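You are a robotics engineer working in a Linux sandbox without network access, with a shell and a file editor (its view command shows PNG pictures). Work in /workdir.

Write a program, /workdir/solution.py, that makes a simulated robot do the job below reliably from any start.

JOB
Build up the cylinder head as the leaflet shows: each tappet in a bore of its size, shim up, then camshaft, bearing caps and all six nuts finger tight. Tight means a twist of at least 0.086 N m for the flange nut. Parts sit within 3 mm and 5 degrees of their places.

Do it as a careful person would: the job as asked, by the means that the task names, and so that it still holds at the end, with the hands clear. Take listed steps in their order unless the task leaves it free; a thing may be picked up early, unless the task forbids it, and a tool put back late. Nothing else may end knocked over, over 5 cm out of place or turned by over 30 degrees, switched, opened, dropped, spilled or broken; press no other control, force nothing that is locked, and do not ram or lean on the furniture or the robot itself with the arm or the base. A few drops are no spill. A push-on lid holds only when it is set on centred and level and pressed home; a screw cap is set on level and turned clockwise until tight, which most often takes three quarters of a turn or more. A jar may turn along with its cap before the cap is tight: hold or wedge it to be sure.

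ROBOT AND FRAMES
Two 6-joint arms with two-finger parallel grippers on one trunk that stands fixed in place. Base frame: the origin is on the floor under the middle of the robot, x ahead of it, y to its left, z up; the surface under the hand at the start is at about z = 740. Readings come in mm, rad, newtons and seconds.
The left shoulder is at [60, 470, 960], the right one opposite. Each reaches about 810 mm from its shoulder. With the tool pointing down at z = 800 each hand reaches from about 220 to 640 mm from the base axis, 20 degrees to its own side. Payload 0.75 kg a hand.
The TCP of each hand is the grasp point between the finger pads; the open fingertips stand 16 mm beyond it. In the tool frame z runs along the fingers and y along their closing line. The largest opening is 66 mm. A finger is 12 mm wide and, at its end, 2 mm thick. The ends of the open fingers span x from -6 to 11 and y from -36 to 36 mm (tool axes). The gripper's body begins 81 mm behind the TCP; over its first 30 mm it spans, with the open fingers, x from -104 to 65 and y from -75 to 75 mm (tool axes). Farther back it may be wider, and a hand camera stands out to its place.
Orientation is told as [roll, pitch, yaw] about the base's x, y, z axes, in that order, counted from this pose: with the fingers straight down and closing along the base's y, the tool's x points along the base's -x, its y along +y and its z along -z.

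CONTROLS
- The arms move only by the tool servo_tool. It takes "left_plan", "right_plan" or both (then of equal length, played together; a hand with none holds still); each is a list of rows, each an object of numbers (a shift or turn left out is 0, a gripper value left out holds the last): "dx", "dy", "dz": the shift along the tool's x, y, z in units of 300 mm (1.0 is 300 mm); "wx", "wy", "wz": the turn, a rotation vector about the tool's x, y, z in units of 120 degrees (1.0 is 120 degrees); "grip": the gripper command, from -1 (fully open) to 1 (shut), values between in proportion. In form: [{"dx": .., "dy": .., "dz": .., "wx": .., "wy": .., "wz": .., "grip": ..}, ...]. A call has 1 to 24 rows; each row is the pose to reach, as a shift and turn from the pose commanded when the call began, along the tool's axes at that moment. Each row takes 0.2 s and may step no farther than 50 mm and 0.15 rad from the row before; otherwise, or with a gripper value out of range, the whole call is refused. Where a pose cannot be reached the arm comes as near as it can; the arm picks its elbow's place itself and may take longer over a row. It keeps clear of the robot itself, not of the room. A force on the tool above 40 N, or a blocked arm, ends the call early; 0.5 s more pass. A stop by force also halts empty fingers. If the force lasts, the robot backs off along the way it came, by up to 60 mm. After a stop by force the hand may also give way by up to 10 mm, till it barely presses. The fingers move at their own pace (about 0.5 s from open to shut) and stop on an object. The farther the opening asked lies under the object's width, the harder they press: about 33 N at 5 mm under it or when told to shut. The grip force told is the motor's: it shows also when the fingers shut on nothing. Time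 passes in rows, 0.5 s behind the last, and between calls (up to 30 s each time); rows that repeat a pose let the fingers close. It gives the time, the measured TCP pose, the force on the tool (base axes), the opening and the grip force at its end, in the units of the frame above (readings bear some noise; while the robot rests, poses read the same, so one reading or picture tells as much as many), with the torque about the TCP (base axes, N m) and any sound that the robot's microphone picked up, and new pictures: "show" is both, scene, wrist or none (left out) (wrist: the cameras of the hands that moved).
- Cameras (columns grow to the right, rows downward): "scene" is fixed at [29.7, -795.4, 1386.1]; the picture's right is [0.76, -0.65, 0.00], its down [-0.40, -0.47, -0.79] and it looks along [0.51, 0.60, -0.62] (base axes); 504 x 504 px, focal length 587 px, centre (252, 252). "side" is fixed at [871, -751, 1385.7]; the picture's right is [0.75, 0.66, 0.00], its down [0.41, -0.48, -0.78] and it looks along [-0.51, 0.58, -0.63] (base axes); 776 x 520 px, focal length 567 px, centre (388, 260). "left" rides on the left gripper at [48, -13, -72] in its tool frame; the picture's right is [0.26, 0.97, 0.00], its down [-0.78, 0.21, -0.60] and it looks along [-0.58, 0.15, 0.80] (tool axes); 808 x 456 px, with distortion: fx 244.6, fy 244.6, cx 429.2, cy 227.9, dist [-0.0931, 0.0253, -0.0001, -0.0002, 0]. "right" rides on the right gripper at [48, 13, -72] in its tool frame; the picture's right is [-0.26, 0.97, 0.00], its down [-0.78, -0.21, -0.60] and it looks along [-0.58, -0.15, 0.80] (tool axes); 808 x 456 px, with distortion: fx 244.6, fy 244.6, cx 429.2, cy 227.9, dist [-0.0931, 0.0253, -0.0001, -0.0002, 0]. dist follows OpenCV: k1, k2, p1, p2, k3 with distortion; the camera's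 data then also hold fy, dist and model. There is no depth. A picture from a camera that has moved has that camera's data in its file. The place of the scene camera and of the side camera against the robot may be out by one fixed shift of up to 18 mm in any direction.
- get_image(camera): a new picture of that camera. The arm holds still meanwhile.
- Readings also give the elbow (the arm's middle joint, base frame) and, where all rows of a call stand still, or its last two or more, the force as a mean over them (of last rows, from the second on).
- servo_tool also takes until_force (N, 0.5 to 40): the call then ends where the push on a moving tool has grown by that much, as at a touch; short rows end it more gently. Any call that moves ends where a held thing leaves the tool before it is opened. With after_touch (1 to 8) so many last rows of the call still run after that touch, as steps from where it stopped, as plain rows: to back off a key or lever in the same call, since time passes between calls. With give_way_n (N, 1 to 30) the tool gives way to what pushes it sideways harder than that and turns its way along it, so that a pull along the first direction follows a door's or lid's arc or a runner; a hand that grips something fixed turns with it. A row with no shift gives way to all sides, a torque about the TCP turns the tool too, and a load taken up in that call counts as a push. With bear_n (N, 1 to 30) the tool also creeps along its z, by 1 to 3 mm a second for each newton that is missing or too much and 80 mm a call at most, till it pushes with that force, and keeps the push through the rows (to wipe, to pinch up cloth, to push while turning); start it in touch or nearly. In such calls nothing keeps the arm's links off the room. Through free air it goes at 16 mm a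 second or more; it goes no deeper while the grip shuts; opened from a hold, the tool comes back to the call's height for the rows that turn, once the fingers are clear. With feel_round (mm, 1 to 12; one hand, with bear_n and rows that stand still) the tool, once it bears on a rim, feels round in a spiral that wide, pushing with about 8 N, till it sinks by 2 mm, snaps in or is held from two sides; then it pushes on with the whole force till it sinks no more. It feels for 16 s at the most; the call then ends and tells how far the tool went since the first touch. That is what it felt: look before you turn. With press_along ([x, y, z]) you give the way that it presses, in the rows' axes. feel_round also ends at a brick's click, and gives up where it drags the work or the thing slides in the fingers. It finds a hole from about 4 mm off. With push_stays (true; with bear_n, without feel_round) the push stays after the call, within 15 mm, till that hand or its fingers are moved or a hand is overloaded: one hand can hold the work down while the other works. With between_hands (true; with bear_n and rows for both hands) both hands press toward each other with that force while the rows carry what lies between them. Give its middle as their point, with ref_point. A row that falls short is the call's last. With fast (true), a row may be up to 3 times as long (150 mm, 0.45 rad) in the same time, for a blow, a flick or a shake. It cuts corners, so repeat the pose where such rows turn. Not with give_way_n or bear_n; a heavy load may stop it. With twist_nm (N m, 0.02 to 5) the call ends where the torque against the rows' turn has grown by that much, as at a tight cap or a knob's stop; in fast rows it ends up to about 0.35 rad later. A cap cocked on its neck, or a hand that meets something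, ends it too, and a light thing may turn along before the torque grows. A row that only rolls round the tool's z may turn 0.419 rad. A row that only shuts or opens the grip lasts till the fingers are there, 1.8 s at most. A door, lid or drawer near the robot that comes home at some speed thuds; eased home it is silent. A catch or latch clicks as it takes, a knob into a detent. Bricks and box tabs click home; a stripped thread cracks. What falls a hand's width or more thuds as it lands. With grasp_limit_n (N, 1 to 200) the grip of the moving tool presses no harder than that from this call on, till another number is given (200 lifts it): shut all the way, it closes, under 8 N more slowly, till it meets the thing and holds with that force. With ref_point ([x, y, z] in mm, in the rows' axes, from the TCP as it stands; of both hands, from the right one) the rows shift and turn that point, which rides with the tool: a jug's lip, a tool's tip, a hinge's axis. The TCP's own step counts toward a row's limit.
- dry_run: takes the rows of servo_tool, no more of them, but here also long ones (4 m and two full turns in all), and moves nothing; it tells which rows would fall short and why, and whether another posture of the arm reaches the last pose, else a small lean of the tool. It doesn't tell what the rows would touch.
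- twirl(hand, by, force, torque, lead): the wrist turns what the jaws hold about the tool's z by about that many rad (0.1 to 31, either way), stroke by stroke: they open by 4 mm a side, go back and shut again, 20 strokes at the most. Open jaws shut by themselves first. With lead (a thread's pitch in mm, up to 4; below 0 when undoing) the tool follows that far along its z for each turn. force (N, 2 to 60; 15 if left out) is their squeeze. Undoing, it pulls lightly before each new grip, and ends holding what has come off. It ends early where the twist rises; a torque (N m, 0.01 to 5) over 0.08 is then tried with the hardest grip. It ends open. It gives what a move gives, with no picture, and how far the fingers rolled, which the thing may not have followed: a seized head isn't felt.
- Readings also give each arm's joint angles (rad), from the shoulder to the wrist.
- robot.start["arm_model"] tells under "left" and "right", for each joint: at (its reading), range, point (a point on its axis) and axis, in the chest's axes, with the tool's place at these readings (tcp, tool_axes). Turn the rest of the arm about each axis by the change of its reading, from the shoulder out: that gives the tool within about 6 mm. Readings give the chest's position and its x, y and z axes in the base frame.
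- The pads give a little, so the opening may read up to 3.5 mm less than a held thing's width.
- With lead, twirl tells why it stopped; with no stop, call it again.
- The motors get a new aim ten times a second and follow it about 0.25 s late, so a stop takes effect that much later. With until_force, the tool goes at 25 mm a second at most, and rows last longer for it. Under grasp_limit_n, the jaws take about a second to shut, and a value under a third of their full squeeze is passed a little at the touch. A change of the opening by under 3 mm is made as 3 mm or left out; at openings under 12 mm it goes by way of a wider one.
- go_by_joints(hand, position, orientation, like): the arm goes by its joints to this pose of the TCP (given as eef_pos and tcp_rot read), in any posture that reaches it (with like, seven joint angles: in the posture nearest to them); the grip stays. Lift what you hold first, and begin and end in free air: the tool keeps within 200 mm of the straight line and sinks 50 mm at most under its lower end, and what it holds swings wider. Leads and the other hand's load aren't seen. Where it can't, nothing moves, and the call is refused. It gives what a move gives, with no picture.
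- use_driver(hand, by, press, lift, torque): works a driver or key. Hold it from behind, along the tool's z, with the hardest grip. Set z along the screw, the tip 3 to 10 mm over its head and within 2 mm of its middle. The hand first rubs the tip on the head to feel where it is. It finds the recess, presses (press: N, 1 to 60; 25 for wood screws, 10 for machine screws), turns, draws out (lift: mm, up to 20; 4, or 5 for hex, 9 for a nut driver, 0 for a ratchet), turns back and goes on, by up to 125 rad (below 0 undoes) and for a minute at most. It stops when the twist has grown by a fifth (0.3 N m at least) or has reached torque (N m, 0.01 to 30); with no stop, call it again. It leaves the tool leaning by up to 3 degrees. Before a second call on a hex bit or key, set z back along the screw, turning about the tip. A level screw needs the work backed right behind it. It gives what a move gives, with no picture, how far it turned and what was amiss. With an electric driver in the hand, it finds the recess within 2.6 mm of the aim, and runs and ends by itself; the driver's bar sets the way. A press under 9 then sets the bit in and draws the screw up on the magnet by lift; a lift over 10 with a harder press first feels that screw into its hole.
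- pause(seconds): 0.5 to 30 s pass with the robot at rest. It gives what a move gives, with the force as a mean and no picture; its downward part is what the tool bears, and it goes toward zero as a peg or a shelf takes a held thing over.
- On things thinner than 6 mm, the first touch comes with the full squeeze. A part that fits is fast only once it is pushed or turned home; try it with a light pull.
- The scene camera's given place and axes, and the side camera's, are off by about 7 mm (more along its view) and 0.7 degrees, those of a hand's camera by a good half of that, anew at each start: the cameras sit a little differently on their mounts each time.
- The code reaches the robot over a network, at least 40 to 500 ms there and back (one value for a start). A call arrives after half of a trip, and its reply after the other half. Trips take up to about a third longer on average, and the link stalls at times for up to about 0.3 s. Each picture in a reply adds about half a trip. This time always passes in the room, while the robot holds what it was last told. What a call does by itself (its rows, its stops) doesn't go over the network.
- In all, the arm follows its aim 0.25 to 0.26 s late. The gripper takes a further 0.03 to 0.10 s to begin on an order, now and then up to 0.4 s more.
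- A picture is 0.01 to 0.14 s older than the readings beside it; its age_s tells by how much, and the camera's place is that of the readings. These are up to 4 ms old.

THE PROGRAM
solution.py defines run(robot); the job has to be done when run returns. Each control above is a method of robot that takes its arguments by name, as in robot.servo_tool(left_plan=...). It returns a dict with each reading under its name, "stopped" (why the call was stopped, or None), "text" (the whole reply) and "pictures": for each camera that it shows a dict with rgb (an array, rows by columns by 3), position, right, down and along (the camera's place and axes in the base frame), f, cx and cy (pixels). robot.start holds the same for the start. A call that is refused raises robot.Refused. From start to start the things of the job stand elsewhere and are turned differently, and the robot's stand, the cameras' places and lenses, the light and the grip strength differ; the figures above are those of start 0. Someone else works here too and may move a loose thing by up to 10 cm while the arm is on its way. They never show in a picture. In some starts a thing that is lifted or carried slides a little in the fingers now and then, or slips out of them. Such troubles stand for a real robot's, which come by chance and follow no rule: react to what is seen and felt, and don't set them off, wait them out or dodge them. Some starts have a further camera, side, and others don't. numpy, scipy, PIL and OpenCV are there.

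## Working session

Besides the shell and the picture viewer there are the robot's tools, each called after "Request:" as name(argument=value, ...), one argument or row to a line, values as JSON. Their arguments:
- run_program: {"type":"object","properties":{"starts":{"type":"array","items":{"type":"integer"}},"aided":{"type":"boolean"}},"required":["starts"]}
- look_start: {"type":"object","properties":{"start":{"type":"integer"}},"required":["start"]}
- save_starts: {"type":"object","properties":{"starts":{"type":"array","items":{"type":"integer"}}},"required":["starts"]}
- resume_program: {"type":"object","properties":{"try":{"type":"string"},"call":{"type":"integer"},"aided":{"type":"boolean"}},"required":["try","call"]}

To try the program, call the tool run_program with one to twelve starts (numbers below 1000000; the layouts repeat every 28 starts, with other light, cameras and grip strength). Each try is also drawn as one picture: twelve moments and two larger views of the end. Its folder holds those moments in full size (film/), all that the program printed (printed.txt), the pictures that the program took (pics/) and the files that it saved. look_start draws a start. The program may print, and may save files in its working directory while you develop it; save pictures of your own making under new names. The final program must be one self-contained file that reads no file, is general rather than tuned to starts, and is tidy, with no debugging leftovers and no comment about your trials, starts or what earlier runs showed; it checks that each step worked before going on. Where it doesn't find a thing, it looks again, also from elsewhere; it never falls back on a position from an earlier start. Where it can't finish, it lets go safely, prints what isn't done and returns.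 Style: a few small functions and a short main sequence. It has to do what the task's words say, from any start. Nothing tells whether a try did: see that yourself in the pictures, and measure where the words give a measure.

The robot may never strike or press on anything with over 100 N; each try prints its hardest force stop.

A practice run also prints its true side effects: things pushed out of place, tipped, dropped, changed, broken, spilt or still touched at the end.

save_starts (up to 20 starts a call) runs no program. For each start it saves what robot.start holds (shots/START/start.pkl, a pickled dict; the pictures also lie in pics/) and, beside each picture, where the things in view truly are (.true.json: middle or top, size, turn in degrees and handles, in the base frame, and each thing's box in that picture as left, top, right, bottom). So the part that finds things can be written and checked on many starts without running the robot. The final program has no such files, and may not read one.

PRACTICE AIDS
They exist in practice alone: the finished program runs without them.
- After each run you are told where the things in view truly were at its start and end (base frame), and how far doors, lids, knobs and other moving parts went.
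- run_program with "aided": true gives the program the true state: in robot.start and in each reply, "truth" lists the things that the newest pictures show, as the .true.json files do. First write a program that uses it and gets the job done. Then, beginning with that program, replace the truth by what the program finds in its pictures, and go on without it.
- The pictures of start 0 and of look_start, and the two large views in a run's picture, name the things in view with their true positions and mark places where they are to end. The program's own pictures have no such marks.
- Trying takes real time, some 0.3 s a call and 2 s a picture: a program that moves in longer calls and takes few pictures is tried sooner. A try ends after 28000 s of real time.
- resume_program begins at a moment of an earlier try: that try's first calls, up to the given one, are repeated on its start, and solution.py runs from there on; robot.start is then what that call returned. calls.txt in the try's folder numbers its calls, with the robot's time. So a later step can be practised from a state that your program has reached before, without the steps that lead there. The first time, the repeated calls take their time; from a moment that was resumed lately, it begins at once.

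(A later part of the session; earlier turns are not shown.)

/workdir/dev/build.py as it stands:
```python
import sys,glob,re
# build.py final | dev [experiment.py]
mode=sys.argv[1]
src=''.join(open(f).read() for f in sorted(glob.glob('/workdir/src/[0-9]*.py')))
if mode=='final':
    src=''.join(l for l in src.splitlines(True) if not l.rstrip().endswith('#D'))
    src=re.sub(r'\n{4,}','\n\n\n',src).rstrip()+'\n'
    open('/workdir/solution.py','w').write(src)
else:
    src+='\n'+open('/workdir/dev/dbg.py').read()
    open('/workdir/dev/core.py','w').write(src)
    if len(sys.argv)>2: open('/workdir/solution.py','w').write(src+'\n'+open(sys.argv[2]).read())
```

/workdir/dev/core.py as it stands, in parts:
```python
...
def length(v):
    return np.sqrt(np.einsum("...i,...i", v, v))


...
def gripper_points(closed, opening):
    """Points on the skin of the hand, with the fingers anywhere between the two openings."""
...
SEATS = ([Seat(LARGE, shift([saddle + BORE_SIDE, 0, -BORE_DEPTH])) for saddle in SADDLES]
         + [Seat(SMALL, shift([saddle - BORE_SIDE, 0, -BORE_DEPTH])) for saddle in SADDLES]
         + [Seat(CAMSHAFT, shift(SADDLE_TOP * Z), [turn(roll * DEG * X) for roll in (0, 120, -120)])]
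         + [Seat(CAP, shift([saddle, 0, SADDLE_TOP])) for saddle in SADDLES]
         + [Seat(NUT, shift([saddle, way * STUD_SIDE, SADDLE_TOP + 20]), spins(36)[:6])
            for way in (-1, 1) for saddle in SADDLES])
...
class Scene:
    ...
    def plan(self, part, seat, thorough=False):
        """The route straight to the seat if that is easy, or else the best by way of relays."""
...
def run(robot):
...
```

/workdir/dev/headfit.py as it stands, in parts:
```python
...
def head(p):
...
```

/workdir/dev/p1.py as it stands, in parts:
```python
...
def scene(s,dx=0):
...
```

```bash
cd /workdir && cat src/7_job.py
```

```text
# ---------------------------------------------------------------- the job

BENCH_MIDDLE = np.array([500.0, -40.0, DECK])
CAMSHAFT_WEIGHT, THREAD_PITCH, THREAD_RUN = 13.0, 1.25, 8.0


def find_head(view, centre, span, yaws):
    frames = [upright(centre, yaw) for yaw in yaws]
    match = sweep(view, HEAD, frames, span, 6, [0.1, 0.1, 0.1, 40, 40, 40], 4)[0]
    trace("find_head", match[:2], match.frame[:3, 3]) #D
    return match.frame if match.share > 0.5 and match.count > 120 else None


def find_camshaft(view, frames):
    """Sweeps for the camshaft; as its lobes repeat, one way of lining them up has to match clearly best."""
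    shifts = [shift(along * X) for along in (-52, -40, -12, 0, 12, 40, 52)]
    turns = [turn(roll * DEG * X) for roll in range(0, 360, 20)]
    repeats = [shift(92 * step * X) @ turn(120 * step * DEG * X) @ spin for step in (-1, 0, 1) for spin in spins(2)]
    first = sweep(view, CAMSHAFT.shape, frames, 270, 6, STANDING, 12)[0]
    for moves in (shifts, turns, repeats, turns, repeats):
        if first.count < 55:
            return []
        matches = [fit([(view, CAMSHAFT.shape)], first.frame @ move, [0.3, 0.1, 0.1, 8, 8, 8]) for move in moves]
        *_, second, first = sorted(matches, key=lambda match: match.evidence)
    return [first] if first.evidence > second.evidence + 6 else []


def calibrate_arm(arm, arms, gauge):
    """Finds the head, and learns from several sights of it how the arm's readings err."""
    for along in (0, 120, -120):
        arm.swing(arm.vantage(BENCH_MIDDLE + along * Y, 330))
        seen = find_head(arm.view(), BENCH_MIDDLE + along * Y, 200, np.arange(66, 115, 6) * DEG)
        if seen is not None:
            break
    else:
        raise Trouble("the cylinder head was not found")
    gauge = gauge or Gauge(arms, upright([*seen[:2, 3], DECK], heading(seen)))
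    gauge.add(arm, seen)
    for along, distance, *angles in ((0, 230, 45, 0, 0), (60, 200, 35, 35, 0), (-60, 200, 35, -35, 0),
                                     (60, 210, 5, 0, 50), (-60, 210, 5, 0, -50)):
        arm.swing(arm.vantage(carried(gauge.head, [along, 0, 30]), distance, *np.radians(angles)))
        seen = find_head(arm.view(), gauge.head[:3, 3], 24, [heading(gauge.head)])
        if seen is not None:
            trace("before", deviation(gauge.head, seen)) #D
            gauge.add(arm, seen)
    trace("offsets", np.degrees(arm.offsets), gauge.head[:3, 3], np.degrees(heading(gauge.head))) #D
    arm.swing(arm.parking)
    return gauge


class Job:
    def __init__(self, robot):
        self.arms = Arm(robot, "left"), Arm(robot, "right")
        self.scene, self.last_seen = Scene(self.arms, upright(BENCH_MIDDLE, 90 * DEG)), {}
        self.lost, self.empty_spots, self.swerves = set(), [], itertools.cycle((0, 0.6, -0.6))
        self.drift = np.eye(4)

    def calibrate(self):
        gauge = None
        for arm in self.arms:
            arm.jump(arm.parking)
            arm.find_mount()
        for arm in self.arms:
            gauge = calibrate_arm(arm, self.arms, gauge)
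        self.scene.head = gauge.head
        beside = [330, 60, -60], [330, 20, -60], [20, 165, -60], [-330, 0, -60], [-330, 60, -60]
        self.last_seen = {kind.name: carried(gauge.head, offset) for kind, offset in zip(KINDS, beside)}

    # ------------------------------------------------------------ moving

    def park(self, arm):
        if length(arm.tool[:3, 3] - arm.parking[:3, 3]) > 60:
            self.cross(arm, arm.parking)

    def travel(self, arm, tool):
        self.park(self.arms[arm is self.arms[0]])
        self.drift = np.eye(4)
        self.cross(arm, tool)

    def cross(self, arm, tool):
        """Rises as far as the things on the way need, swings across and comes down to the pose."""
        reach = EASY_REACH if arm.weight else FULL_REACH
        for height in range(780, 1060, 20):
            start, end = (arm.drawn_in(raised(end, max(height - end[2, 3], 0)), reach) for end in (arm.tool, tool))
            if self.scene.leeway(arm, [arm.motors_for(start), *arm.arc(start, end)]) > 18:
                break
        trace("cross", arm.side, height, tool[:3, 3], level=1) #D
        if height > arm.tool[2, 3]:
            arm.slide(start, 12)
        arm.swing(end)
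        if height > tool[2, 3]:
            arm.slide(tool, 10)

    def recover(self):
        """Gets the arms going again after a stop, and notes a part that has left the fingers."""
        stopped = any(arm.astray for arm in self.arms)
        for arm in self.arms:
            if arm.load and arm.opening < arm.hold.width - 6:
                self.forget(arm.load)
                arm.load, arm.weight = None, 0.0
            if arm.astray:
                arm.slide(raised(arm.tool, 40 + arm.weight), 8)
            if stopped:
                with contextlib.suppress(Trouble):
                    arm.jump(arm.drawn_in(arm.tool, EASY_REACH))

    # ------------------------------------------------------------ looking

    def look(self, arm):
        view = arm.view()
        view.blinds += self.scene.things()
        return view

    def forget(self, part):
        trace("LOST", part.kind.name, part.frame[:3, 3], versus(part)) #D
        self.scene.parts.remove(part)
        self.last_seen[part.kind.name] = part.middle
        self.lost.add(part.kind.name)

    def sightings(self, view, kind, centre, span):
        """The matches for parts of a sort round this point, the best first; a part that was lost may lie in any way."""
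        lost, levels, matches = kind.name in self.lost, [BENCH + 2], []
        if lost and HEAD.distance(carried(inverse(self.scene.head), [*centre, DECK])) < span:
            levels += [DECK, DECK + kind.aim + next(seat.frame[2, 3] for seat in SEATS if seat.kind is kind)]
        for lying, level in itertools.product(kind.rests if lost or kind is CAMSHAFT else kind.rests[:1], levels):
            poses = [upright([*centre, level], yaw) @ lying.frame for yaw in lying.yaws]
            for frames in np.array_split(poses, len(poses) if span < 50 else 1):
                tries = max(12 * len(frames) // len(poses), 2)
                found = (find_camshaft(view, frames) if kind is CAMSHAFT else
                         sweep(view, kind.shape, frames, span, lying.step, FALLEN if lost else STANDING, tries))
                matches += [match for match in found if kind is CAMSHAFT or abs(match.frame[2, 3] - frames[0, 2, 3]) < 18]
        return sorted(matches, key=lambda match: -match.grade)

    def is_new(self, view, part):
        eye = view.camera[:3, 3]
        return all(length(np.cross(other.middle - eye, unit(part.middle - eye))) > 12 for other in self.scene.parts)

    def survey(self, view, centre):
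        """Adds the parts that stand round this point and are not known yet."""
        for kind in KINDS:
            doubtful = kind.name in self.lost and kind is not CAMSHAFT
            share, count = (0.53, 140) if kind is CAMSHAFT else (0.55, 35) if doubtful else (0.7, 44)
            for match in self.sightings(view, kind, centre, 150) if self.scene.missing(kind) else []:
                part = Part(kind, match.frame)
                failures = sum(length(part.middle - spot) < 15 for spot in self.empty_spots)
                if (match.share > share + 0.07 * failures and match.count > count and (match.grade > 4 or not doubtful)
                        and self.is_new(view, part) and self.scene.missing(kind)):
                    trace("found", kind.name, match[:2], match.grade, part.middle, np.degrees(lean(part.frame)), versus(part)) #D
                    self.scene.add(part, kind.name not in self.lost)
                    if doubtful:
                        self.identify(part)
                        break

    def close_up(self, part):
        """Brings a hand's camera as near to a part as there is room for, each time from another side."""
        arm, swerve = self.arms[int(part.middle[1] < 0)], next(self.swerves)
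        for distance in range(120, 300, 15):
            tool = arm.vantage(part.middle, distance, 15 * DEG, swerve)
            if self.scene.clearance(tool[None], gripper_points(0, 66), None, 20)[0] > 15:
                break
        self.travel(arm, tool)
        arm.grip(66)
        return arm

    def identify(self, part):
        """Finds from close by how a part lies that fell or was turned over, and whether it is there at all."""
        arm = self.close_up(part)
        self.forget(part)
        view = self.look(arm)
        for match in self.sightings(view, part.kind, part.middle[:2], 36):
            found = Part(part.kind, match.frame)
            if match.share > 0.58 and match.count > 40 and self.is_new(view, found):
                trace("IDENTIFIED", match[:2], match.grade, found.middle, np.degrees(lean(found.frame)), versus(found)) #D
                keep("identify", view, arm, self, part=part, match=match) #D
                self.empty_spots = [spot for spot in self.empty_spots if length(spot - found.middle) > 15]
                return self.scene.add(found, False)
        trace("NOT IDENTIFIED") #D
        keep("identify", view, arm, self, part=part, match=match) #D
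        self.empty_spots.append(part.middle)

    def find_bare_spots(self, arm):
        """Looks for free bench where this arm moves with most ease."""
        centre = np.array([400, 400 * arm.way, BENCH + 2])
        self.travel(arm, arm.vantage(centre - 40 * X, 290, 0))
        spots = centre + np.mgrid[-80:101:20, -160:161:20, :1].reshape(3, -1).T
        self.scene.bare_spots = sorted(filter(self.look(arm).is_bare, spots), key=lambda spot: length(spot - centre))[:1]
        trace("BARE", self.scene.bare_spots) #D

    def search(self, kind, views):
        """Looks over the bench, from where the parts of this sort are likeliest, until all are known."""
        offsets = [(0, 0)] * 2 + sorted(itertools.product(range(-330, 331, 110), range(-900, 901, 180)), key=length)
        centres = [centre for centre in self.last_seen[kind.name][:2] + offsets
                   if 200 < centre[0] < self.scene.head[0, 3] + 230 and abs(centre[1]) < 620]
        for centre in (2 * centres)[:views]:
            if not self.scene.missing(kind):
                return
            arm = self.arms[int(centre[1] < 0)]
            self.travel(arm, arm.vantage(np.r_[centre, BENCH + 15], 255, 10 * DEG, next(self.swerves) * (kind is not CAMSHAFT)))
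            if arm.opening < 60:
                arm.grip(66)
            view = self.look(arm)
            keep("survey", view, arm, self, centre=centre) #D
            self.survey(view, centre)

    def locate(self, arm, part, first=False, needed=True):
        """Finds a loose part again, close to where it was last seen; the first look also tells how it is tipped."""
        view, before = self.look(arm), part.frame
        view.at_hand = True
        doubts = (part.spread(STANDING), part.rollings) if first else (STANDING,)
        match = refind(view, part.kind.shape, [part.frame], *doubts)
        trace("locate", match[:2], deviation(part.frame, match.frame)) #D
        keep("locate", view, arm, self, part=part, match=match) #D
        if match.share > (0.3 if part.kind is CAMSHAFT else 0.45) and match.count > 15:
            part.frame = match.frame
        elif needed:
            self.forget(part)
            self.empty_spots.append(part.middle)
            raise Trouble(f"the {part.kind.name} is not where it was")
        if apart(before, part.frame)[0] > (25 if part.fallen else 10) * DEG:
            raise Surprise(f"the {part.kind.name} has turned")

    def find_drift(self, view):
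        """Notes the small motion from where the head is known to be to where this picture has it."""
        head = self.scene.head
        pivot = shift(carried(inverse(head), view.camera[:3, 3] + 100 * view.camera[:3, 2]))
        match = fit([(view, HEAD)], self.drift @ head, [0.01, 0.01, 0.01, 2, 2, 2], pivot=pivot)
        trace("head", match[:2], deviation(self.scene.head, match.frame)) #D
        if match.count > 40 and match.share > 0.4:
            self.drift = match.frame @ inverse(head)

    def find_load(self, arm, by_head):
        """Finds how the part lies in the fingers, and where the head is."""
        part, view = arm.load, self.look(arm)
        if by_head:
            self.find_drift(view)
        view.at_hand = True
        match = find_in_hand(view, part.kind.shape, part.frame, part.spread(IN_HAND), arm.grasp @ shift(PAD))
        trace("in hand", match[:2], deviation(arm.hold.tool @ shift(PAD), inverse(match.frame) @ arm.tool @ shift(PAD)), "w", arm.opening, "lean", np.degrees(lean(match.frame)), versus(part)) #D
        keep("hand", view, arm, self, part=part, match=match) #D
        if match.share > 0.3 and match.count > 30 and not part.rolled:
            part.frame, arm.grasp = match.frame, inverse(match.frame) @ arm.tool

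    def check_load(self, arm, by_head=False):
        """A part that has slid in the fingers needs a new plan."""
        self.find_load(arm, by_head)
        if np.any(apart(arm.hold.tool @ shift(PAD), arm.grasp @ shift(PAD)) > [7 * DEG, 4]):
            arm.hold = arm.hold._replace(tool=arm.grasp)
            raise Surprise(f"the {arm.load.kind.name} has slid in the fingers")

    def inspect(self, arm, part, home):
        """Finds a part that was let go; gives how far over its home it sits, or infinity if it is not in line."""
        view = self.look(arm)
        self.find_drift(view)
        match = refind(view, part.kind.shape, [part.frame, self.drift @ home], part.spread(SEATED), part.rollings)
        ray, aside = unit(match.frame[:3, 3] - view.camera[:3, 3]), (self.drift @ home - match.frame)[:2, 3]
        depth = np.clip(ray[:2] @ aside / (ray[:2] @ ray[:2] + 0.15), -4, 4) * (part.kind is NUT)
        part.frame = inverse(self.drift) @ shift(depth * ray) @ match.frame
        error = to_six(inverse(home) @ part.frame)
        trace("inspect", match[:2], error * [57, 57, 57, 1, 1, 1], versus(part)) #D
        keep("inspect", view, arm, self, part=part, match=match) #D
        if match.share < 0.3:
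            self.forget(part)
            raise Trouble(f"the {part.kind.name} is gone")
        in_line = length(error[3:5]) < 2.5 and length(error[:2]) < (14 if part.kind in (CAMSHAFT, NUT) else 5) * DEG
        return error[5] if in_line else np.inf

    # ------------------------------------------------------------ handling

    def reach_for(self, arm, part, hold):
        """Brings the open fingers round a part; gives by how much the pads miss their place on it."""
        above = backed(part.frame @ hold.tool, 45)
        arm.grip(self.scene.widest(above, hold.width, part, 28))
        self.travel(arm, above)
        with contextlib.suppress(Trouble):
            arm.jump(above)
        self.locate(arm, part, first=True)
        arm.grip(self.scene.widest(part.frame @ hold.tool, hold.width, part, 8 if part.fallen else 16))
        arm.slide(backed(part.frame @ hold.tool, 10))
        self.locate(arm, part)
        for _ in range(2):
            arm.centre(part.frame @ hold.tool, PAD, 1.0)
            arm.lower(part.frame @ hold.tool, PAD)
            arm.centre(raised(part.frame @ hold.tool, -1), PAD, 1.5)
            self.locate(arm, part, needed=False)
            error = to_six(shift(-PAD) @ inverse(arm.tool) @ part.frame @ hold.tool @ shift(PAD))
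            trace("grasp error", error * [57, 57, 57, 1, 1, 1], versus(part)) #D
            if length(error[3:]) < 3.5:
                return error
        raise Trouble(f"the fingers missed the {part.kind.name}")

    def take(self, arm, part, hold):
        part.frame = self.scene.choose_stop(arm, part, hold, [Stop(part.frame)]).frame
        error = self.reach_for(arm, part, hold)
        arm.grip(0, 3)
        trace("shut", arm.opening, hold.width) #D
        if not -3.5 < arm.opening - hold.width < 2.5:
            arm.let_go(hold.width + 8)
            raise Trouble(f"the fingers did not close on the {part.kind.name}")
        arm.grasp = hold.tool @ shift(PAD) @ inverse(from_six(error * [0, 1, 0, 1, 0, 1])) @ shift(-PAD)
        arm.load, arm.hold, part.rolled = part, hold, part.fallen

    def lift(self, arm):
        arm.weight = CAMSHAFT_WEIGHT * (arm.load.kind is CAMSHAFT)
        for rise in (1, 35)[not arm.weight:]:
            arm.slide(raised(arm.tool, rise))
        self.check_load(arm)

    def put(self, arm, stop):
        """Sets the held part down at a stop and lets go; if it doesn't go in, it tries a little to each side."""
        part, by_head = arm.load, stop.frame[2, 3] > DECK - 25
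        self.travel(arm, raised(stop.frame @ arm.grasp, stop.guided + 25))
        self.check_load(arm, by_head)
        across = unit((stop.frame @ arm.grasp)[:3, 1] * [1, 1, 0])
        for ahead, aside in ((0, 0), (1.8, 0.5), (-1.8, 0.5), (0, -1.3), (3.5, 0), (-3.5, 0)):
            frame = shift(ahead * np.cross(across, Z) + aside * across) @ stop.frame
            arm.slide(raised(self.drift @ frame @ arm.grasp, stop.guided + 8), 4)
            for within in (1.2, 0.6) if stop.guided else (1.2,):
                self.check_load(arm, by_head)
                tool, foot = self.drift @ frame @ arm.grasp, inverse(arm.grasp)[:3, 3]
                arm.centre(raised(tool, stop.guided + 3), foot, within)
            arm.lower(raised(tool, 0 if stop.guided else -2), foot, stop.guided)
            self.find_load(arm, by_head)
            trace("lowered", deviation(self.drift @ stop.frame, part.frame)) #D
            if part.frame[2, 3] - (self.drift @ frame)[2, 3] < (part.kind.leeway if stop.guided else 10 if part.rolled else 5):
                return self.release(arm)
        raise Trouble(f"the {part.kind.name} would not go down")

    def roll(self, arm, stop):
        """Turns the camshaft where it lies in its saddles."""
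        axis = [*arm.load.frame[:2, 3], stop.frame[2, 3] - CAMSHAFT.aim]
        arm.slide(pose(stop.frame[:3, :3], axis) @ arm.grasp)
        self.release(arm)

    def press(self, part):
        """Pushes with shut fingers on a part that has jammed in its seat."""
        arm, tool = self.scene.plan_touch(part)
        arm.grip(0)
        self.travel(arm, raised(tool, 25))
        self.find_drift(self.look(arm))
        arm.slide(raised(self.drift @ tool, 6))
        arm.lower(raised(self.drift @ tool, -5), PAD)
        arm.slide(raised(arm.tool, 50))
        arm.grip(self.scene.widest(arm.tool, 0, part, 48))
        return arm

    def release(self, arm):
        arm.let_go(self.scene.widest(arm.tool, arm.opening + 1, arm.load))
        arm.slide(backed(arm.tool, 35))

    def transfer(self, part, seat, arm):
        """Makes the next move that brings a part nearer to its seat; an arm may hold it already."""
        if part.fallen and not (arm or part.moves):
            self.find_bare_spots(self.arms[int(part.middle[1] < 0)])
        route, bedded = self.scene.plan(part, seat, bool(arm)), self.scene.bedded(part)
        if not arm:
            arm = route.arm
            if route.cost == np.inf:
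                self.forget(part)
                raise Trouble(f"no way to bring the {part.kind.name} to its place")
            self.take(arm, part, route.hold)
            if not bedded:
                self.lift(arm)
        stop = self.scene.choose_stop(arm, part, arm.hold, route.stops + self.scene.dumps(arm))
        trace("STOP", "roll" if bedded and not arm.weight else "seat" if stop.guided else "relay", stop.frame[:3, 3], "lean", np.degrees(lean(stop.frame)), stop.short, "hand", 180 - np.degrees(lean(arm.tool)), 180 - np.degrees(lean(stop.frame @ arm.hold.tool))) #D
        if bedded and not arm.weight:
            self.roll(arm, stop)
        else:
            self.put(arm, stop)
        part.frame, part.moves = pose(stop.frame[:3, :3], part.frame[:3, 3]), part.moves + 1
        if stop.tips:
            self.identify(part)
        elif stop.guided and self.sits(arm, part, seat):
            part.seat = seat
        elif stop.guided and self.scene.jammed(part, seat) and self.sits(self.press(part), part, seat):
            part.seat = seat

    def sits(self, arm, part, seat):
        """Whether a part is down in its seat, or a nut on its thread; the camshaft is rolled true while a hand can."""
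        home = self.scene.home(part, seat)
        if self.inspect(arm, part, home) > (NUT.entry - 2 if part.kind is NUT else 2.5):
            return False
        if part.kind not in (CAMSHAFT, NUT):
            part.frame = home
        return not (part.kind is CAMSHAFT and apart(home, part.frame)[0] > 3.5 * DEG and part.moves < 5
                    and self.scene.route(part, self.scene.goals(seat, False)).cost < np.inf)

    def next_part(self, seat):
        """The loose part for this seat: the one that is on its way, or else the nearest; it may have dropped in."""
        self.search(seat.kind, 80)
        if self.scene.missing(seat.kind):
            raise Missing(f"a {seat.kind.name} is nowhere to be seen")
        where = (self.scene.head @ seat.frame)[:3, 3]
        loose = [part for part in self.scene.parts if part.kind is seat.kind and not part.seat]
        part = min(loose, key=lambda part: length(part.middle - where) + 1000 * (not part.moves))
        if not (part.moves or part.fallen) and length((part.frame[:3, 3] - where)[:2]) < 8:
            part.seat = seat if self.sits(self.close_up(part), part, seat) else None
        return part

    def fill(self, seat):
        """Moves parts until one sits in this seat, and tightens it if it is a nut."""
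        for _ in range(12):
            part = next((part for part in self.scene.parts if part.seat is seat), None)
            if part:
                return self.tighten(part) if part.kind is NUT else None
            arm = next((arm for arm in self.arms if arm.load), None)
            part = arm.load if arm else self.next_part(seat)
            if not part.seat:
                self.transfer(part, seat, arm)
        raise Trouble(f"the {seat.kind.name} does not sit right")

    def tighten(self, nut):
        """Runs a nut down in strokes of a sixth of a turn, until it stays and forces the fingers apart."""
        arm, hold, azimuth = self.scene.plan_strokes(nut)
        home = self.scene.home(nut, nut.seat)
        arm.grip(24)
        self.travel(arm, upright(nut.frame[:3, 3] + 28 * Z, azimuth - SIXTH / 2) @ hold.tool)
        height = np.clip(1.25 * self.inspect(arm, nut, home), 0, THREAD_RUN)
        foot, angle = upright((self.drift @ home)[:3, 3], azimuth), (azimuth - heading(nut.frame)) % SIXTH
        trace("TIGHTEN", arm.side, tilt_of(hold), np.degrees(azimuth), np.degrees(angle), float(height)) #D
        arm.slide(foot @ upright(height * Z, -angle) @ hold.tool, 4)
        arm.grip(0)
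        if height > 3:
            arm.follow(arm.stroke(raised(foot, height), hold.tool, angle, SIXTH))
        trim = 0.0
        for _ in range(60):
            tight = arm.ratchet(raised(foot, height + trim), hold.tool, height < (4 if arm.opening > 12.8 else 1.8))
            trim = np.clip(trim + ((foot @ hold.tool)[2, 3] + height - arm.tool[2, 3]) / 3, -3, 3)
            height = max(height - THREAD_PITCH / 6, 0)
            if tight:
                break
        arm.let_go(24)
        arm.slide(raised(arm.tool, 30))
        nut.frame = upright(foot[:3, 3], heading(arm.tool))
        if not (self.inspect(arm, nut, self.scene.home(nut, nut.seat)) < 3 and tight):
            raise Trouble("the flange nut is not tight")

    # ------------------------------------------------------------ persisting

    def persist(self, tries, step, *arguments):
        """Does a step, and begins it again when it goes wrong."""
        for left in reversed(range(tries)):
            try:
                self.recover()
                return step(*arguments)
            except Trouble as trouble:
                trace("TROUBLE", trouble) #D
                self.troubled(trouble) #D
                self.scene.snags += [arm.tool for arm in self.arms if not isinstance(trouble, Surprise)]
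                if isinstance(trouble, Missing) or not left:
                    raise

    def withdraw(self, arm):
        """Puts down what the hand still holds and takes it out of the way."""
        if arm.load:
            stops = [Stop(frame) for frame in self.scene.relays(arm.load)] + self.scene.dumps(arm)
            self.put(arm, self.scene.choose_stop(arm, arm.load, arm.hold, stops))
        arm.grip(min(arm.opening + 8, 66))
        self.park(arm)


def run(robot):
    robot = Spy(robot) #D
    job, undone = Job(robot), list(SEATS)
    try:
        job.persist(3, job.calibrate)
        for kind in KINDS:
            job.persist(3, job.search, kind, 8)
        save(job, "found") #D
        for seat in SEATS:
            job.persist(15, job.fill, seat)
            del undone[0]
            save(job, "seat%d" % (15 - len(undone))) #D
    except Trouble as trouble:
        print(f"Stopped: {trouble}. Not done:", ", ".join(seat.kind.name for seat in undone))
    for arm in job.arms:
        with contextlib.suppress(Trouble):
            job.persist(3, job.withdraw, arm)
    trace("END", len(undone)) #D
```

```bash
cd /workdir && cat src/4_arm.py src/5_parts.py
```

```text
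# ---------------------------------------------------------------- arms

UPPER_ARM, FOREARM, HAND = np.array([59.55, 0.0, 300.0]), 300.0, 199.8
EASY_REACH, FULL_REACH = 585.0, 600.0
JOINT_AXES = (Z, Y, Y, Z, Y, Z)
LOWEST = np.array([-2.9, -1.7, 0.42, -2.9, 0.25, -2.9])
HIGHEST = np.array([2.9, 1.21, 3.0, 2.9, 2.1, 2.9])
ARM_WEIGHTS, SHOULDER_LIFTS = np.array([8.5, 8.0, 3.9]), 12.2
GIVE, FRICTION = np.array([[0, 3.46, 1.75, 13, 6, 0], [2.7, 13.3, 6.7, 2.5, 3.2, 4]]) / 1000
OFFSET_SPREAD = np.array([1.5, 0.6, 0.8, 3.0, 1.5, 2.5]) * DEG


def links(shoulder, angles):
    """The frames of the six joints, and last that of the tool."""
    frames = [shift(shoulder)]
    for angle, axis, arm in zip(angles, JOINT_AXES, (0, 0, UPPER_ARM, 0, FOREARM * Z, 0)):
        frames.append(frames[-1] @ shift(arm) @ turn(angle * axis))
    return frames[1:] + [frames[-1] @ shift(HAND * Z)]


def joint_rates(shoulder, angles, point):
    """How the tool turns and how its point shifts with each joint."""
    frames = links(shoulder, angles)
    axes = np.array([frame[:3, :3] @ axis for frame, axis in zip(frames, JOINT_AXES)])
    return np.c_[axes, np.cross(axes, [point - frame[:3, 3] for frame in frames[:6]])].T


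def joint_angles(shoulder, tool):
    """The joint angles for one tool pose or many; the elbow comes out straight where it is out of reach."""
    wrist = tool[..., :3, 3] - HAND * tool[..., :3, 2] - shoulder
    upper, crank = length(UPPER_ARM), np.arctan2(UPPER_ARM[0], UPPER_ARM[2])
    bend = np.arccos(np.clip((length(wrist) ** 2 - upper ** 2 - FOREARM ** 2) / (2 * upper * FOREARM), -1, 1))
    waist = np.arctan2(wrist[..., 1], wrist[..., 0])
    lift = (np.arctan2(length(wrist[..., :2]), wrist[..., 2])
            - np.arctan2(FOREARM * np.sin(bend), upper + FOREARM * np.cos(bend)) - crank)
    forearm = Rotation.from_euler("ZY", np.stack([waist, lift + bend + crank], -1))
    rest = forearm.inv().as_matrix() @ tool[..., :3, :3]
    return np.stack([waist, lift, bend + crank, np.arctan2(rest[..., 1, 2], rest[..., 0, 2]), lean(rest),
                     np.arctan2(rest[..., 2, 1], -rest[..., 2, 0])], -1)


def camera_pose(picture):
    axes = np.transpose([picture["right"], picture["down"], picture["along"]])
    return pose(Rotation.from_matrix(axes).as_matrix(), picture["position"])


class Arm:
    """One arm. Its poses are true ones: the readings, corrected by the joints' learnt offsets."""

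    def __init__(self, robot, side):
        self.robot, self.side = robot, side
        self.way = 1 if side == "left" else -1
        self.shoulder = np.array([60.0, 470.0 * self.way, 960.0])
        self.offsets, self.weight = np.zeros(6), 0.0
        self.load = self.hold = self.grasp = None
        self.parking = shift([330, 430 * self.way, 1030]) @ pointing(0, 20 * DEG)
        self.read(robot.start)
        self.command, self.astray = self.reading, False
        self.mount = inverse(self.reading) @ camera_pose(robot.start["pictures"][side])

    def read(self, reply):
        rotation = Rotation.from_euler("xyz", reply[self.side + "_tcp_rot"]).as_matrix()
        self.reading = pose(rotation, reply[self.side + "_eef_pos"]) @ DOWN
        self.motors = joint_angles(self.shoulder, self.reading)
        self.opening = reply[self.side + "_grip_width"]
        self.reply = reply
        if self.load:
            self.load.frame = self.tool @ inverse(self.grasp)

    @property
    def tool(self):
        return links(self.shoulder, self.motors + self.offsets)[-1]

    def motors_for(self, tool):
        return joint_angles(self.shoulder, tool) - self.offsets

    def room(self, tool):
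        """How far the joints stay from their limits in this pose; below zero it is out of reach."""
        motors = self.motors_for(tool)
        return np.minimum(motors - LOWEST, HIGHEST - motors).min(-1)

    def drawn_in(self, tool, reach=FULL_REACH):
        """The pose, brought as much nearer to the shoulder as the wrist needs to be within that reach."""
        wrist = tool[:3, 3] - HAND * tool[:3, 2] - self.shoulder
        excess = length(wrist[:2]) - np.sqrt(reach ** 2 - wrist[2] ** 2)
        return shift(-max(excess, 0) * unit(wrist * [1, 1, 0])) @ tool

    def torques(self, motors):
        """The N m that the weights at elbow, wrist and hand put on the joints."""
        frames, torques = links(self.shoulder, motors), np.zeros(6)
        for index, weight in zip((2, 4, 6), ARM_WEIGHTS + [0, 0, self.weight]):
            torques[:index] -= weight * joint_rates(self.shoulder, motors, frames[index][:3, 3])[5, :index] / 1000
        return torques

    def leads(self, motors):
        """By how much the joints' commands have to lead them: to bear arm and load, and to overcome friction."""
        sag = -GIVE * self.torques(motors)
        return sag, FRICTION + 0.303 * np.abs(sag)

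    def spared(self, path):
        """The path as the arm can go it: where the shoulder is too weak to rise, the elbow lifts the hand outward."""
        result = [self.motors]
        for motors in path:
            if motors[1] < result[-1][1] and self.torques(motors)[1] > SHOULDER_LIFTS:
                *_, wrist, tool = links(self.shoulder, motors)
                forearm = (wrist - links(self.shoulder, [motors[0], *result[-1][1:]])[2])[:3, 3]
                outward = np.sqrt(FOREARM ** 2 - forearm[2] ** 2) - length(forearm[:2])
                motors = joint_angles(self.shoulder, shift(outward * unit(forearm * [1, 1, 0])) @ tool)
            result.append(motors)
        return np.array(result[1:])

    def send(self, commands, openings=None):
        """Plays a row for each commanded pose, and more rows where a step is too long."""
        plan, last = [], self.command
        for command, opening in zip(commands, openings or itertools.repeat(None)):
            step = to_six(inverse(last) @ command)
            count = 1 + int(max(length(step[:3]) / 0.145, length(step[3:]) / 48))
            plan += [(last @ from_six(step * (index + 1) / count), opening) for index in range(count)]
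            last = command
        while plan:
            rows = []
            for frame, opening in plan[:24]:
                step = to_six(inverse(self.command) @ frame) / np.repeat([120 * DEG, 300], 3)
                rows.append(dict(zip(("wx", "wy", "wz", "dx", "dy", "dz"), step.tolist())))
                if opening is not None:
                    rows[-1]["grip"] = float(np.clip(1 - opening / 33, -1, 1))
            self.read(self.robot.servo_tool(**{self.side + "_plan": rows}))
            self.command, plan = frame, plan[24:]
            trace("send", self.side, len(rows), "at", self.tool[:3, 3].round(1), "e", ((joint_angles(self.shoulder, self.command) - self.motors) * 1000).round(), "q", (self.motors * 1000).round(), "w", self.opening, "F", self.reply[self.side + "_wrist_force"], self.reply["stopped"] or "", level=2) #D
            if self.reply["stopped"]:
                self.command, self.astray = self.reading, True
                raise Trouble(self.reply["stopped"])

    def follow(self, path, openings=None):
        """Runs through motor angles; each command leads its joint by what gravity and friction take."""
        if np.any(path < LOWEST - 0.4) or np.any(path > HIGHEST + 0.4):
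            raise Trouble("the way is out of reach")
        path = np.clip(self.spared(path), LOWEST - 0.08, HIGHEST + [0.08, 0, 0.08, 0.08, 0.08, 0.08])
        commands, way = [], 0
        for motors, step in zip(path, np.diff([self.motors, *path], axis=0)):
            way = np.clip(step / 0.001, -1, 1) if step.any() else way
            sag, friction = self.leads(motors)
            commands.append(links(self.shoulder, motors + sag + way * friction)[-1])
        self.send(commands, openings)

    def arc(self, start, end):
        """The motor angles on the way from one pose to another when all joints turn evenly."""
        start, end = self.motors_for(start), self.motors_for(end)
        count = 1 + int(max(np.abs(end - start) / [0.07, 0.02 if self.weight else 0.07, 0.1, 0.12, 0.12, 0.13]))
        return np.linspace(start, end, count + 1)[1:]

    def line(self, start, end, pace):
        """The motor angles on the straight way from one pose to another, so many mm apart."""
        step = to_six(inverse(start) @ end)
        count = 1 + int(max(length(step[3:]), 200 * length(step[:3])) / pace)
        parts = np.linspace(0, 1, count + 1)[1:]
        return self.motors_for(np.array([self.drawn_in(start @ from_six(step * part)) for part in parts]))

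    def swing(self, tool):
        self.follow(self.arc(self.tool, tool))

    def slide(self, tool, pace=6.0):
        self.follow(self.line(self.tool, tool, pace))

    def jump(self, tool):
        """Goes to a pose by the robot's own means, after which the commanded pose is known."""
        motors, = self.spared([self.motors_for(tool)])
        target = links(self.shoulder, motors + self.leads(motors)[0])[-1]
        angles = Rotation.from_matrix((target @ DOWN)[:3, :3]).as_euler("xyz")
        like = np.insert(motors * np.where([1, 0, 0, 1, 0, 1], -self.way, 1), 2, 0)
        try:
            self.read(self.robot.go_by_joints(hand=self.side, position=target[:3, 3].tolist(),
                                              orientation=angles.tolist(), like=like.tolist()))
        except self.robot.Refused as refusal:
            raise Trouble(refusal) from None
        self.astray = bool(self.reply["stopped"])
        self.command = self.reading if self.astray else target

    def grip(self, opening, rows=1):
        self.send([self.command] * rows, [opening] * rows)

    def let_go(self, opening):
        """Stops pressing and bearing, then opens the fingers."""
        self.load, self.weight = None, 0.0
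        self.follow(np.array([self.motors] * 4), [None, None, opening, opening])

    @property
    def strain(self):
        """By how much the joints trail their commands beyond what gravity and friction explain."""
        sag, friction = self.leads(self.motors)
        lag = joint_angles(self.shoulder, self.command) - self.motors - sag
        return lag - np.clip(lag, -friction, friction)

    def miss(self, tool, point):
        """How the tool has to turn, and how a point of it has to shift, to get to this pose."""
        return np.r_[to_six(tool @ inverse(self.tool))[:3], carried(tool, point) - carried(self.tool, point)]

    def nudge(self, miss, point):
        """Makes up a small miss; the turn counts for little, so that the sticky shoulder never has to rise."""
        weights = np.repeat([40, 1], 3)
        rates = weights[:, None] * joint_rates(self.shoulder, self.motors + self.offsets, carried(self.tool, point))
        for _ in range(2):
            step = np.linalg.solve(rates.T @ rates + 35 ** 2 * np.eye(6), rates.T @ (weights * miss))
            rates[:, 1] *= step[1] > 0
        sag, friction = self.leads(self.motors)
        friction += np.maximum(self.strain * np.sign(step), 0) / [2, 1, 2, 2, 2, 2]
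        self.send([links(self.shoulder, self.motors + step + sag + np.clip(step / 0.0005, -1, 1) * friction)[-1]] * 2)

    def centre(self, tool, point, within):
        """Brings a point of the tool to where it lies in this pose, or over it."""
        for _ in range(5):
            miss = self.miss(tool, point)
            trace("centre", -miss[3:], level=1) #D
            if length(miss[3:5]) < within and miss[5] < 1.5:
                break
            self.nudge(np.r_[np.clip(miss[:5], -9, 9), np.clip(miss[5], -2, 5)], point)

    def lower(self, tool, point, guided=0.0):
        """Lowers the tool to this pose or till it rests on something; it hardly steers once a guide has taken over."""
        for _ in range(15 + int(guided)):
            miss = self.miss(tool, point)
            trace("lower", -miss[3:], "strain", self.strain[1] * 1000, level=1) #D
            height, inside = -miss[5], guided + miss[5] > min(3.5, 0.45 * guided)
            if height < 0.8 or self.strain[1] > 0.013 + 0.0015 * self.weight:
                break
            step = min(height, 2 if guided and not inside else 5)
            self.nudge(np.r_[np.clip(miss[:5], -2, 2) * (not inside or length(miss[3:5]) > 3), -step], point)

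    def stroke(self, nut, hold, start, end):
        """The motor angles while the hand turns clockwise about a nut, from one angle to another."""
        angles = np.linspace(start, end, 2 + int(abs(end - start) / 0.135))[1:]
        return self.motors_for(np.array([nut @ turn(-angle * Z) @ hold for angle in angles]))

    def ratchet(self, nut, hold, feeling):
        """Opens, goes back, shuts and turns a nut by a sixth; when feeling, tells whether it stayed put."""
        back = [*self.stroke(nut, hold, SIXTH, SIXTH)] * 2 + [*self.stroke(nut, hold, SIXTH, 0)]
        ahead = back[-1:] * 2 + ([] if feeling else [*self.stroke(nut, hold, 0, SIXTH)])
        self.follow(np.array(back + ahead), [None, 24] + [None] * (len(back) - 1) + [0] + [None] * len(ahead))
        narrowest = self.opening
        for start in np.arange(3 * feeling) * SIXTH / 3:
            self.follow(self.stroke(nut, hold, start, start + SIXTH / 3))
            narrowest = min(narrowest, self.opening)
            trace("fine", self.opening, self.reply[self.side + "_moment"], level=1) #D
            if self.opening > narrowest + 0.7:
                return True
        return False

    def bearing(self, point):
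        return np.arctan2(*(point - self.shoulder)[1::-1])

    def vantage(self, target, distance, tilt=25 * DEG, swerve=0.0, spin=0.0):
        """A pose that shows the target from that far, or from as near as the arm reaches."""
        for lower in np.arange(0, 1, 0.05):
            tool = pointing(self.bearing(target) + swerve, tilt - lower) @ turn(spin * Z)
            tool = shift(target - carried(tool, self.mount[:3, 3] + distance * unit(Z - 0.3 * X))) @ tool
            tool = self.drawn_in(tool, EASY_REACH)
            if self.room(tool) > 0.05:
                return tool
        raise Trouble("no place to look from")

    def view(self):
        picture = self.robot.get_image(camera=self.side)["pictures"][self.side]
        return View(picture, self.tool @ self.mount, [(finger_shape(self.opening), self.tool)])

    def find_mount(self):
        """Learns how the camera sits on the hand from the outlines of the fingers."""
        sights = []
        for opening in (30, 66):
            self.grip(opening, 2)
            view = self.view()
            view.camera, view.blinds = self.mount, []
            sights.append((view, finger_shape(self.opening)))
        match = best(fit(sights, shift(offset), [0.01, 0.01, 0.01, 4, 4, 4], (16, 8, 4, 2, 2))
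                     for offset in 4 * np.r_[np.eye(3), -np.eye(3)])
        trace("mount", self.side, to_six(match.frame), match[:2]) #D
        self.mount = inverse(match.frame) @ self.mount


class Gauge:
    """Finds the head's place and the offsets of both arms' joints from all sights of the head."""

    def __init__(self, arms, head):
        self.arms, self.head, self.sights = arms, head, []

    def add(self, arm, seen):
        self.sights.append((arm, arm.motors, inverse(arm.tool) @ seen))
        for _ in range(3 if len(self.sights) < 12 else 1):
            self.refine()

    def refine(self):
        stiffness = 1 / np.r_[OFFSET_SPREAD, OFFSET_SPREAD, 1, 300, 300, 3] ** 2
        matrix = np.diag(stiffness)
        pull = -stiffness * np.r_[self.arms[0].offsets, self.arms[1].offsets, 0, 0, 0, self.head[2, 3] - DECK]
        for arm, motors, seen in self.sights:
            tool = links(arm.shoulder, motors + arm.offsets)[-1]
            point, error = tool[:3, 3], self.head @ inverse(tool @ seen)
            miss = np.r_[to_six(error)[:3], carried(error, point) - point]
            rates, first = np.zeros((6, 16)), 6 * self.arms.index(arm)
            rates[:, first:first + 6] = joint_rates(arm.shoulder, motors + arm.offsets, point)
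            rates[:, 12] = -np.r_[Z, np.cross(Z, point - self.head[:3, 3])]
            rates[3:, 13:] = -np.eye(3)
            weights = 1 / (np.repeat([0.15 * DEG, 0.5], 3) * max(1, length(seen[:3, 3]) / 150)) ** 2
            if len(self.sights) > 8:
                weights /= 1 + miss ** 2 @ weights / 30
            matrix += rates.T * weights @ rates
            pull += rates.T * weights @ miss
        step = np.linalg.solve(matrix, pull)
        for arm, change in zip(self.arms, (step[:6], step[6:12])):
            arm.offsets = arm.offsets + change
        self.head = upright(self.head[:3, 3] + step[13:], heading(self.head) + step[12])


# ---------------------------------------------------------------- parts

PAD = np.array([3.0, 0.0, 13.0])
UPRIGHT, ON_SIDE, ON_END, OVER = np.eye(4), turn(90 * DEG * Y), turn(90 * DEG * X), turn(180 * DEG * X)

Hold = namedtuple("Hold", "tool width cost")
Rest = namedtuple("Rest", "frame yaws step")
Seat = namedtuple("Seat", "kind frame turns", defaults=[spins(1)])


class Kind(namedtuple("Kind", "name shape spins holds rolls rests entry aim leeway")):
    """A sort of part.

    spins: the turns that leave it as it is; holds: the ways to take it; rolls: more holds, to turn it over;
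    rests: the ways it can lie, the usual one first. The rest are heights over its seat: where it enters
    its guide, where it is to be let go, and by how much it may fall short of that.
    """


class Part:
    def __init__(self, kind, frame):
        self.kind, self.frame, self.seat = kind, frame, None
        self.moves, self.rolled = 0, False

    @property
    def middle(self):
        return carried(self.frame, self.kind.shape.middle)

    @property
    def fallen(self):
        return self.rolled or self.kind is not CAMSHAFT and bool(lean(self.frame) > 35 * DEG)

    @property
    def rollings(self):
        """The poses into which it may have rolled, if it is the camshaft."""
        return [self.frame @ turn(roll * DEG * X) for roll in range(20, 360, 20) if self.kind is CAMSHAFT]

    def spread(self, usual):
        return LOOSE if self.kind is CAMSHAFT else FALLEN if usual is STANDING and lean(self.frame) > 4 * DEG else usual


def pinches(width, lowest, azimuth=0.0, middle=0.0, cost=0.0, step=5):
    """Holds from above at all tilts, with the fingertips that far over the part's foot."""
    holds = []
    for tilt in np.arange(-40, 71, step):
        tool = shift(middle) @ pointing(azimuth, tilt * DEG) @ shift(-PAD)
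        tool = raised(tool, lowest - carried(tool, [[7.8, 0, FINGERTIP], [-1.5, 0, FINGERTIP]])[:, 2].min())
        holds.append(Hold(tool, width, cost + abs(tilt) / 200 + max(abs(tilt) - 20, 0) / 50))
    return holds


def rolls(width, point, closing, cost=0.0):
    """Holds on a point of a part from all round a closing line, which is the y of that pose."""
    return [Hold(shift(point) @ closing @ pointing(0, tilt * DEG) @ shift(-PAD), width, cost)
            for tilt in range(0, 360, 10)]


def lobe_holds():
    """Holds on the lobe at the camshaft's balance point; with its nose slanting away from the hand it would slip."""
    holds = []
    for roll, azimuth, tilt in itertools.product(range(-180, 180, 10), (0, np.pi), range(-35, 36, 5)):
        askew = (roll + 30) * DEG
        ahead, behind = np.maximum(np.array([16.3, -16.3]) * np.cos(askew) + 7, 16.4)
        depth = np.clip(16.3 * np.sin(askew) + 2, 3.5, 7)
        lobe = shift(BORE_SIDE * X) @ turn(roll * DEG * X) @ shift([0, (ahead - behind) / 2, -depth])
        if not 0.4 < np.sin(askew) < 0.7:
            holds.append(Hold(lobe @ pointing(azimuth, tilt * DEG) @ shift(-PAD), ahead + behind,
                              abs(tilt) / 75 + abs(np.sin(2 * askew)) / 2.5))
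    return holds


def rest(height, turned, yaws, step):
    """The part turned so and lifted till it just lies on a top; it is sought at these yaws, in steps of so many mm."""
    return Rest(shift(height * Z) @ turned, np.radians(yaws), step)


def tappet(name, radius):
    holds = pinches(2 * radius, 16) + pinches(2 * radius, 21, cost=0.6)
    rests = [rest(0, UPRIGHT, [0], 3), rest(27, OVER, [0], 3), rest(radius, ON_SIDE, range(0, 360, 12), 3)]
    return Kind(name, tappet_shape(radius), spins(72), holds,
                rolls(2 * radius, 13.5 * Z, UPRIGHT) + rolls(27, 13.5 * Z, ON_END)[:1], rests, BORE_DEPTH, 8, 3.5)


LARGE, SMALL = tappet("large tappet", 16.5), tappet("small tappet", 14)
CAMSHAFT = Kind("camshaft", camshaft_shape(), spins(1), lobe_holds(), [],
                [rest(height, UPRIGHT, range(0, 180, 4), 6) for height in (38, 21)], 14, 1.5, 10)
CAP = Kind("bearing cap", cap_shape(), spins(2),
           sum((pinches(15.8, 10, np.pi / 2, -back * Y, back / 100) for back in (0, 12, 24)), []),
           rolls(62, 10 * Z, UPRIGHT, 0.3) + rolls(15.8, [0, 20, 10], turn(90 * DEG * Z)),
           [rest(0, UPRIGHT, range(0, 180, 12), 3.5), rest(20, OVER, range(0, 180, 12), 3.5),
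            rest(7.9, ON_SIDE, range(0, 360, 12), 3.5), rest(31.85, ON_END, range(0, 180, 15), 3.5)], 32.4, 2, 26)
NUT = Kind("flange nut", nut_shape(), spins(6), pinches(13, 3.8, SIXTH / 2),
           rolls(13, 7 * Z, turn(SIXTH / 2 * Z)) + rolls(14, 7 * Z, UPRIGHT) + rolls(12, 6 * Z, ON_END)[:6],
           [rest(0, UPRIGHT, [0, 20, 40], 2), rest(12, OVER, [0], 2)]
           + [rest(7.2, ON_SIDE @ spin, range(0, 360, 20), 2.5) for spin in spins(24)[:4]], 12.4, 7, 2.5)
KINDS = LARGE, SMALL, CAMSHAFT, CAP, NUT

SEATS = ([Seat(LARGE, shift([saddle + BORE_SIDE, 0, -BORE_DEPTH])) for saddle in SADDLES]
         + [Seat(SMALL, shift([saddle - BORE_SIDE, 0, -BORE_DEPTH])) for saddle in SADDLES]
         + [Seat(CAMSHAFT, shift(SADDLE_TOP * Z), [turn(roll * DEG * X) for roll in (0, 120, -120)])]
         + [Seat(CAP, shift([saddle, 0, SADDLE_TOP])) for saddle in SADDLES]
         + [Seat(NUT, shift([saddle, way * STUD_SIDE, SADDLE_TOP + 20]), spins(36)[:6])
            for way in (-1, 1) for saddle in SADDLES])
```

```bash
cd /workdir && cat dev/go.sh dev/y2.py dev/off.py dev/p1.py; ls dev | tr '\n' ' '; ls; ls tries | tail -30
```

```text
cd /workdir; cat dev/lab.py dev/$1 > tmp/exp.py; python3 dev/build.py dev tmp/exp.py; python3 -m py_compile solution.py && echo built
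_STATE.update(most=14,last=1900)
from p1 import *
def state(folder,name):
    d=pickle.load(open('/workdir/runs/%s/%s.pkl'%(folder,name),'rb'))
    S=Scene([FA('left'),FA('right')],d['head']);S.cradle=d['cradle'];S.first_places=[(KIND[k],f) for k,f in d['firsts']];S.bare_spots=d.get('bare',[])
    for a,v in zip(S.arms,d['arms']): a.offsets=v['offsets']
    for v in d['parts']:
        p=Part(KIND[v['kind']],v['frame']);vars(p).update({**v,'kind':p.kind,'seat':None if v['seat'] is None else SEATS[v['seat']]});S.parts.append(p)
    return S
from core import *
import os,pickle,sys,time,core
lay=pickle.load(open('/workdir/tmp/layouts2.pkl','rb'))
class FA(Arm):
    def __init__(s,side):
        s.side=side;s.way=1 if side=='left' else -1;s.shoulder=np.array([60.,470*s.way,960]);s.offsets=np.zeros(6);s.load=None;s.weight=0
def scene(s,dx=0):
    H,th=lay[s];H=upright([H[0,3]+dx,H[1,3],DECK],90*DEG if H.shape!=(4,4) else heading(H))
    S=Scene([FA('left'),FA('right')],H)
    for t in th:
        k=KIND[t['name']]
        if k is CAMSHAFT:
            F=upright(t['centre'],np.radians(t['yaw']+180))@shift(-20.2*X)@turn(np.radians({1:126,4:-33}.get(s,0))*X)
            S.cradle=upright([*F[:2,3],PLATE],heading(F)) if t['centre'][2]>775 else upright([H[0,3]-167,H[1,3]-10,PLATE],90*DEG)
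        else: F=upright([*t['centre'][:2],744],np.radians(t['yaw']))
        S.parts.append(Part(k,F));S.first_places.append((k,F))
    return S
def route(S,part,seat):
    txt=''
    try:
        for k in range(5):
            c,arm,h,stops=S.plan(part,seat);p=S.choose_stop(arm,part,h,[Stop(part.frame,0,0)]).frame@h.tool
            st=S.choose_stop(arm,part,h,stops);q=st.frame@h.tool
            txt+='%s%d'%(arm.side[0],tilt_of(h))
            if part.fallen or seat.kind is CAMSHAFT: txt+='[%d,%d]'%tuple(round(180-np.degrees(lean(f))) for f in(p,q))
            e=S.effort(arm,np.array([p,q]),h.width,part).max()
            if e>.6: txt+='(%.1f)'%e
            l=np.degrees(lean(st.frame));txt+='/%d'%round(l) if l>1 else ''
            if st.guided: break
            part.frame=st.frame;txt+='d' if part.frame[2,3]>800 else 'c' if abs(part.frame[2,3]-751)<1 else 't'
    except Trouble: txt+='XXX'
    return txt
if __name__=='__main__':
  for s in map(int,sys.argv[1:]):
    S=scene(s);o=[];t0=time.time()
    for seat in SEATS[:int(os.environ.get('N',16))]:
        w=(S.head@seat.frame)[:3,3]
        part=min((p for p in S.parts if p.kind is seat.kind and not p.seat),key=lambda p:length(p.middle-w))
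        txt=route(S,part,seat)
        part.frame=S.head@seat.frame;part.seat=seat
        if seat.kind is NUT:
            part.frame=raised(part.frame,7.5)
            try: a,h,az=S.plan_strokes(part);txt+='%s%d'%(a.side[0].upper(),tilt_of(h))
            except Trouble: txt+='YYY'
            part.frame=raised(part.frame,-7.5)
        o.append(txt)
    print(s,S.head[:2,3].round(),' '.join(o),'%.0fs'%(time.time()-t0),flush=True)
__pycache__ base.py br.sh build.py bundle.py c9.py cal1.py cal2.py core.py dbg.py dr.py dt.sh ed.py f1.py f2.py f3.py f4.py f5.py f6.py fall.py feas.py fingerfit.py fl.sh g1.py geo.py go.sh h1.py h2.py headfit.py idv.py ins.py j1.py j2.py kin.py lab.py layouts.py m1.py m10.py m2.py m3.py m4.py m5.py m6.py m7.py m8.py m9.py mosaic.py n1.py n2.py n3.py np.py off.py p1.py p2.py p3.py p4.py p5.py p6.py p7.py p8.py p9.py py q1.py qs.py rc.sh res.sh sheet.py st.sh tb.sh tr.sh vis.py vw.py w1.py w2.py w3.py w4.py w5.py x1.py x2.py x20.py x3.py x4.py x5.py x6.py x7.py x8.py x9.py xarm.py y1.py y2.py y3.py y4.py y5.py y6.py y7.py y8.py y9.py zoom.py __pycache__
dev
pics
runs
shots
solution.py
src
start0
tmpls: cannot access 'tries': No such file or directory
```

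```bash
cd /workdir && python3 dev/build.py dev && cat > tmp/a.py <<'E'
from p1 import *
import cProfile,pstats
S=scene(21)
seat=SEATS[2];w=(S.head@seat.frame)[:3,3]
part=min((p for p in S.parts if p.kind is seat.kind and not p.seat),key=lambda p:length(p.middle-w))
print(len(gripper_points(33,38)))
def f():
    for seat in (SEATS[0],SEATS[5],SEATS[7],SEATS[12]):
        t0=time.time();w=(S.head@seat.frame)[:3,3]
        part=min((p for p in S.parts if p.kind is seat.kind and not p.seat),key=lambda p:length(p.middle-w))
        r=S.plan(part,seat);print(r.cost,r.arm.side,time.time()-t0)
cProfile.run('f()','/tmp/prof')
pstats.Stats('/tmp/prof').sort_stats('tottime').print_stats(10)
E
dev/py ../tmp/a.py 2>&1 | tail -32
```

```text
844
3.549920103812671 left 15.948452234268188
3.972999111874326 left 19.701759576797485
1.8411664227708788 right 0.3915364742279053
3.2565882209998636 right 3.3092856407165527
Sun Jan  3 14:24:56 2027    /tmp/prof

         936868 function calls (936860 primitive calls) in 39.350 seconds

   Ordered by: internal time
   List reduced from 157 to 10 due to restriction <10>

   ncalls  tottime  percall  cumtime  percall filename:lineno(function)
     1151   17.940    0.016   25.767    0.022 /workdir/dev/core.py:246(distance)
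      430    7.814    0.018   36.584    0.085 /workdir/dev/core.py:1045(clearance)
    24546    5.037    0.000    5.037    0.000 {built-in method numpy._core._multiarray_umath.c_einsum}
    54259    2.303    0.000    2.303    0.000 {method 'reduce' of 'numpy.ufunc' objects}
     9867    1.814    0.000    1.886    0.000 /workdir/dev/core.py:73(carried)
     1196    1.124    0.001    1.328    0.001 /workdir/dev/core.py:619(joint_angles)
    24546    0.771    0.000    5.887    0.000 /workdir/dev/core.py:35(length)
    24967    0.492    0.000    0.492    0.000 {built-in method numpy.arange}
      430    0.277    0.001    0.683    0.002 /workdir/dev/core.py:380(gripper_points)
      598    0.173    0.000   38.979    0.065 /workdir/dev/core.py:1073(effort)
```

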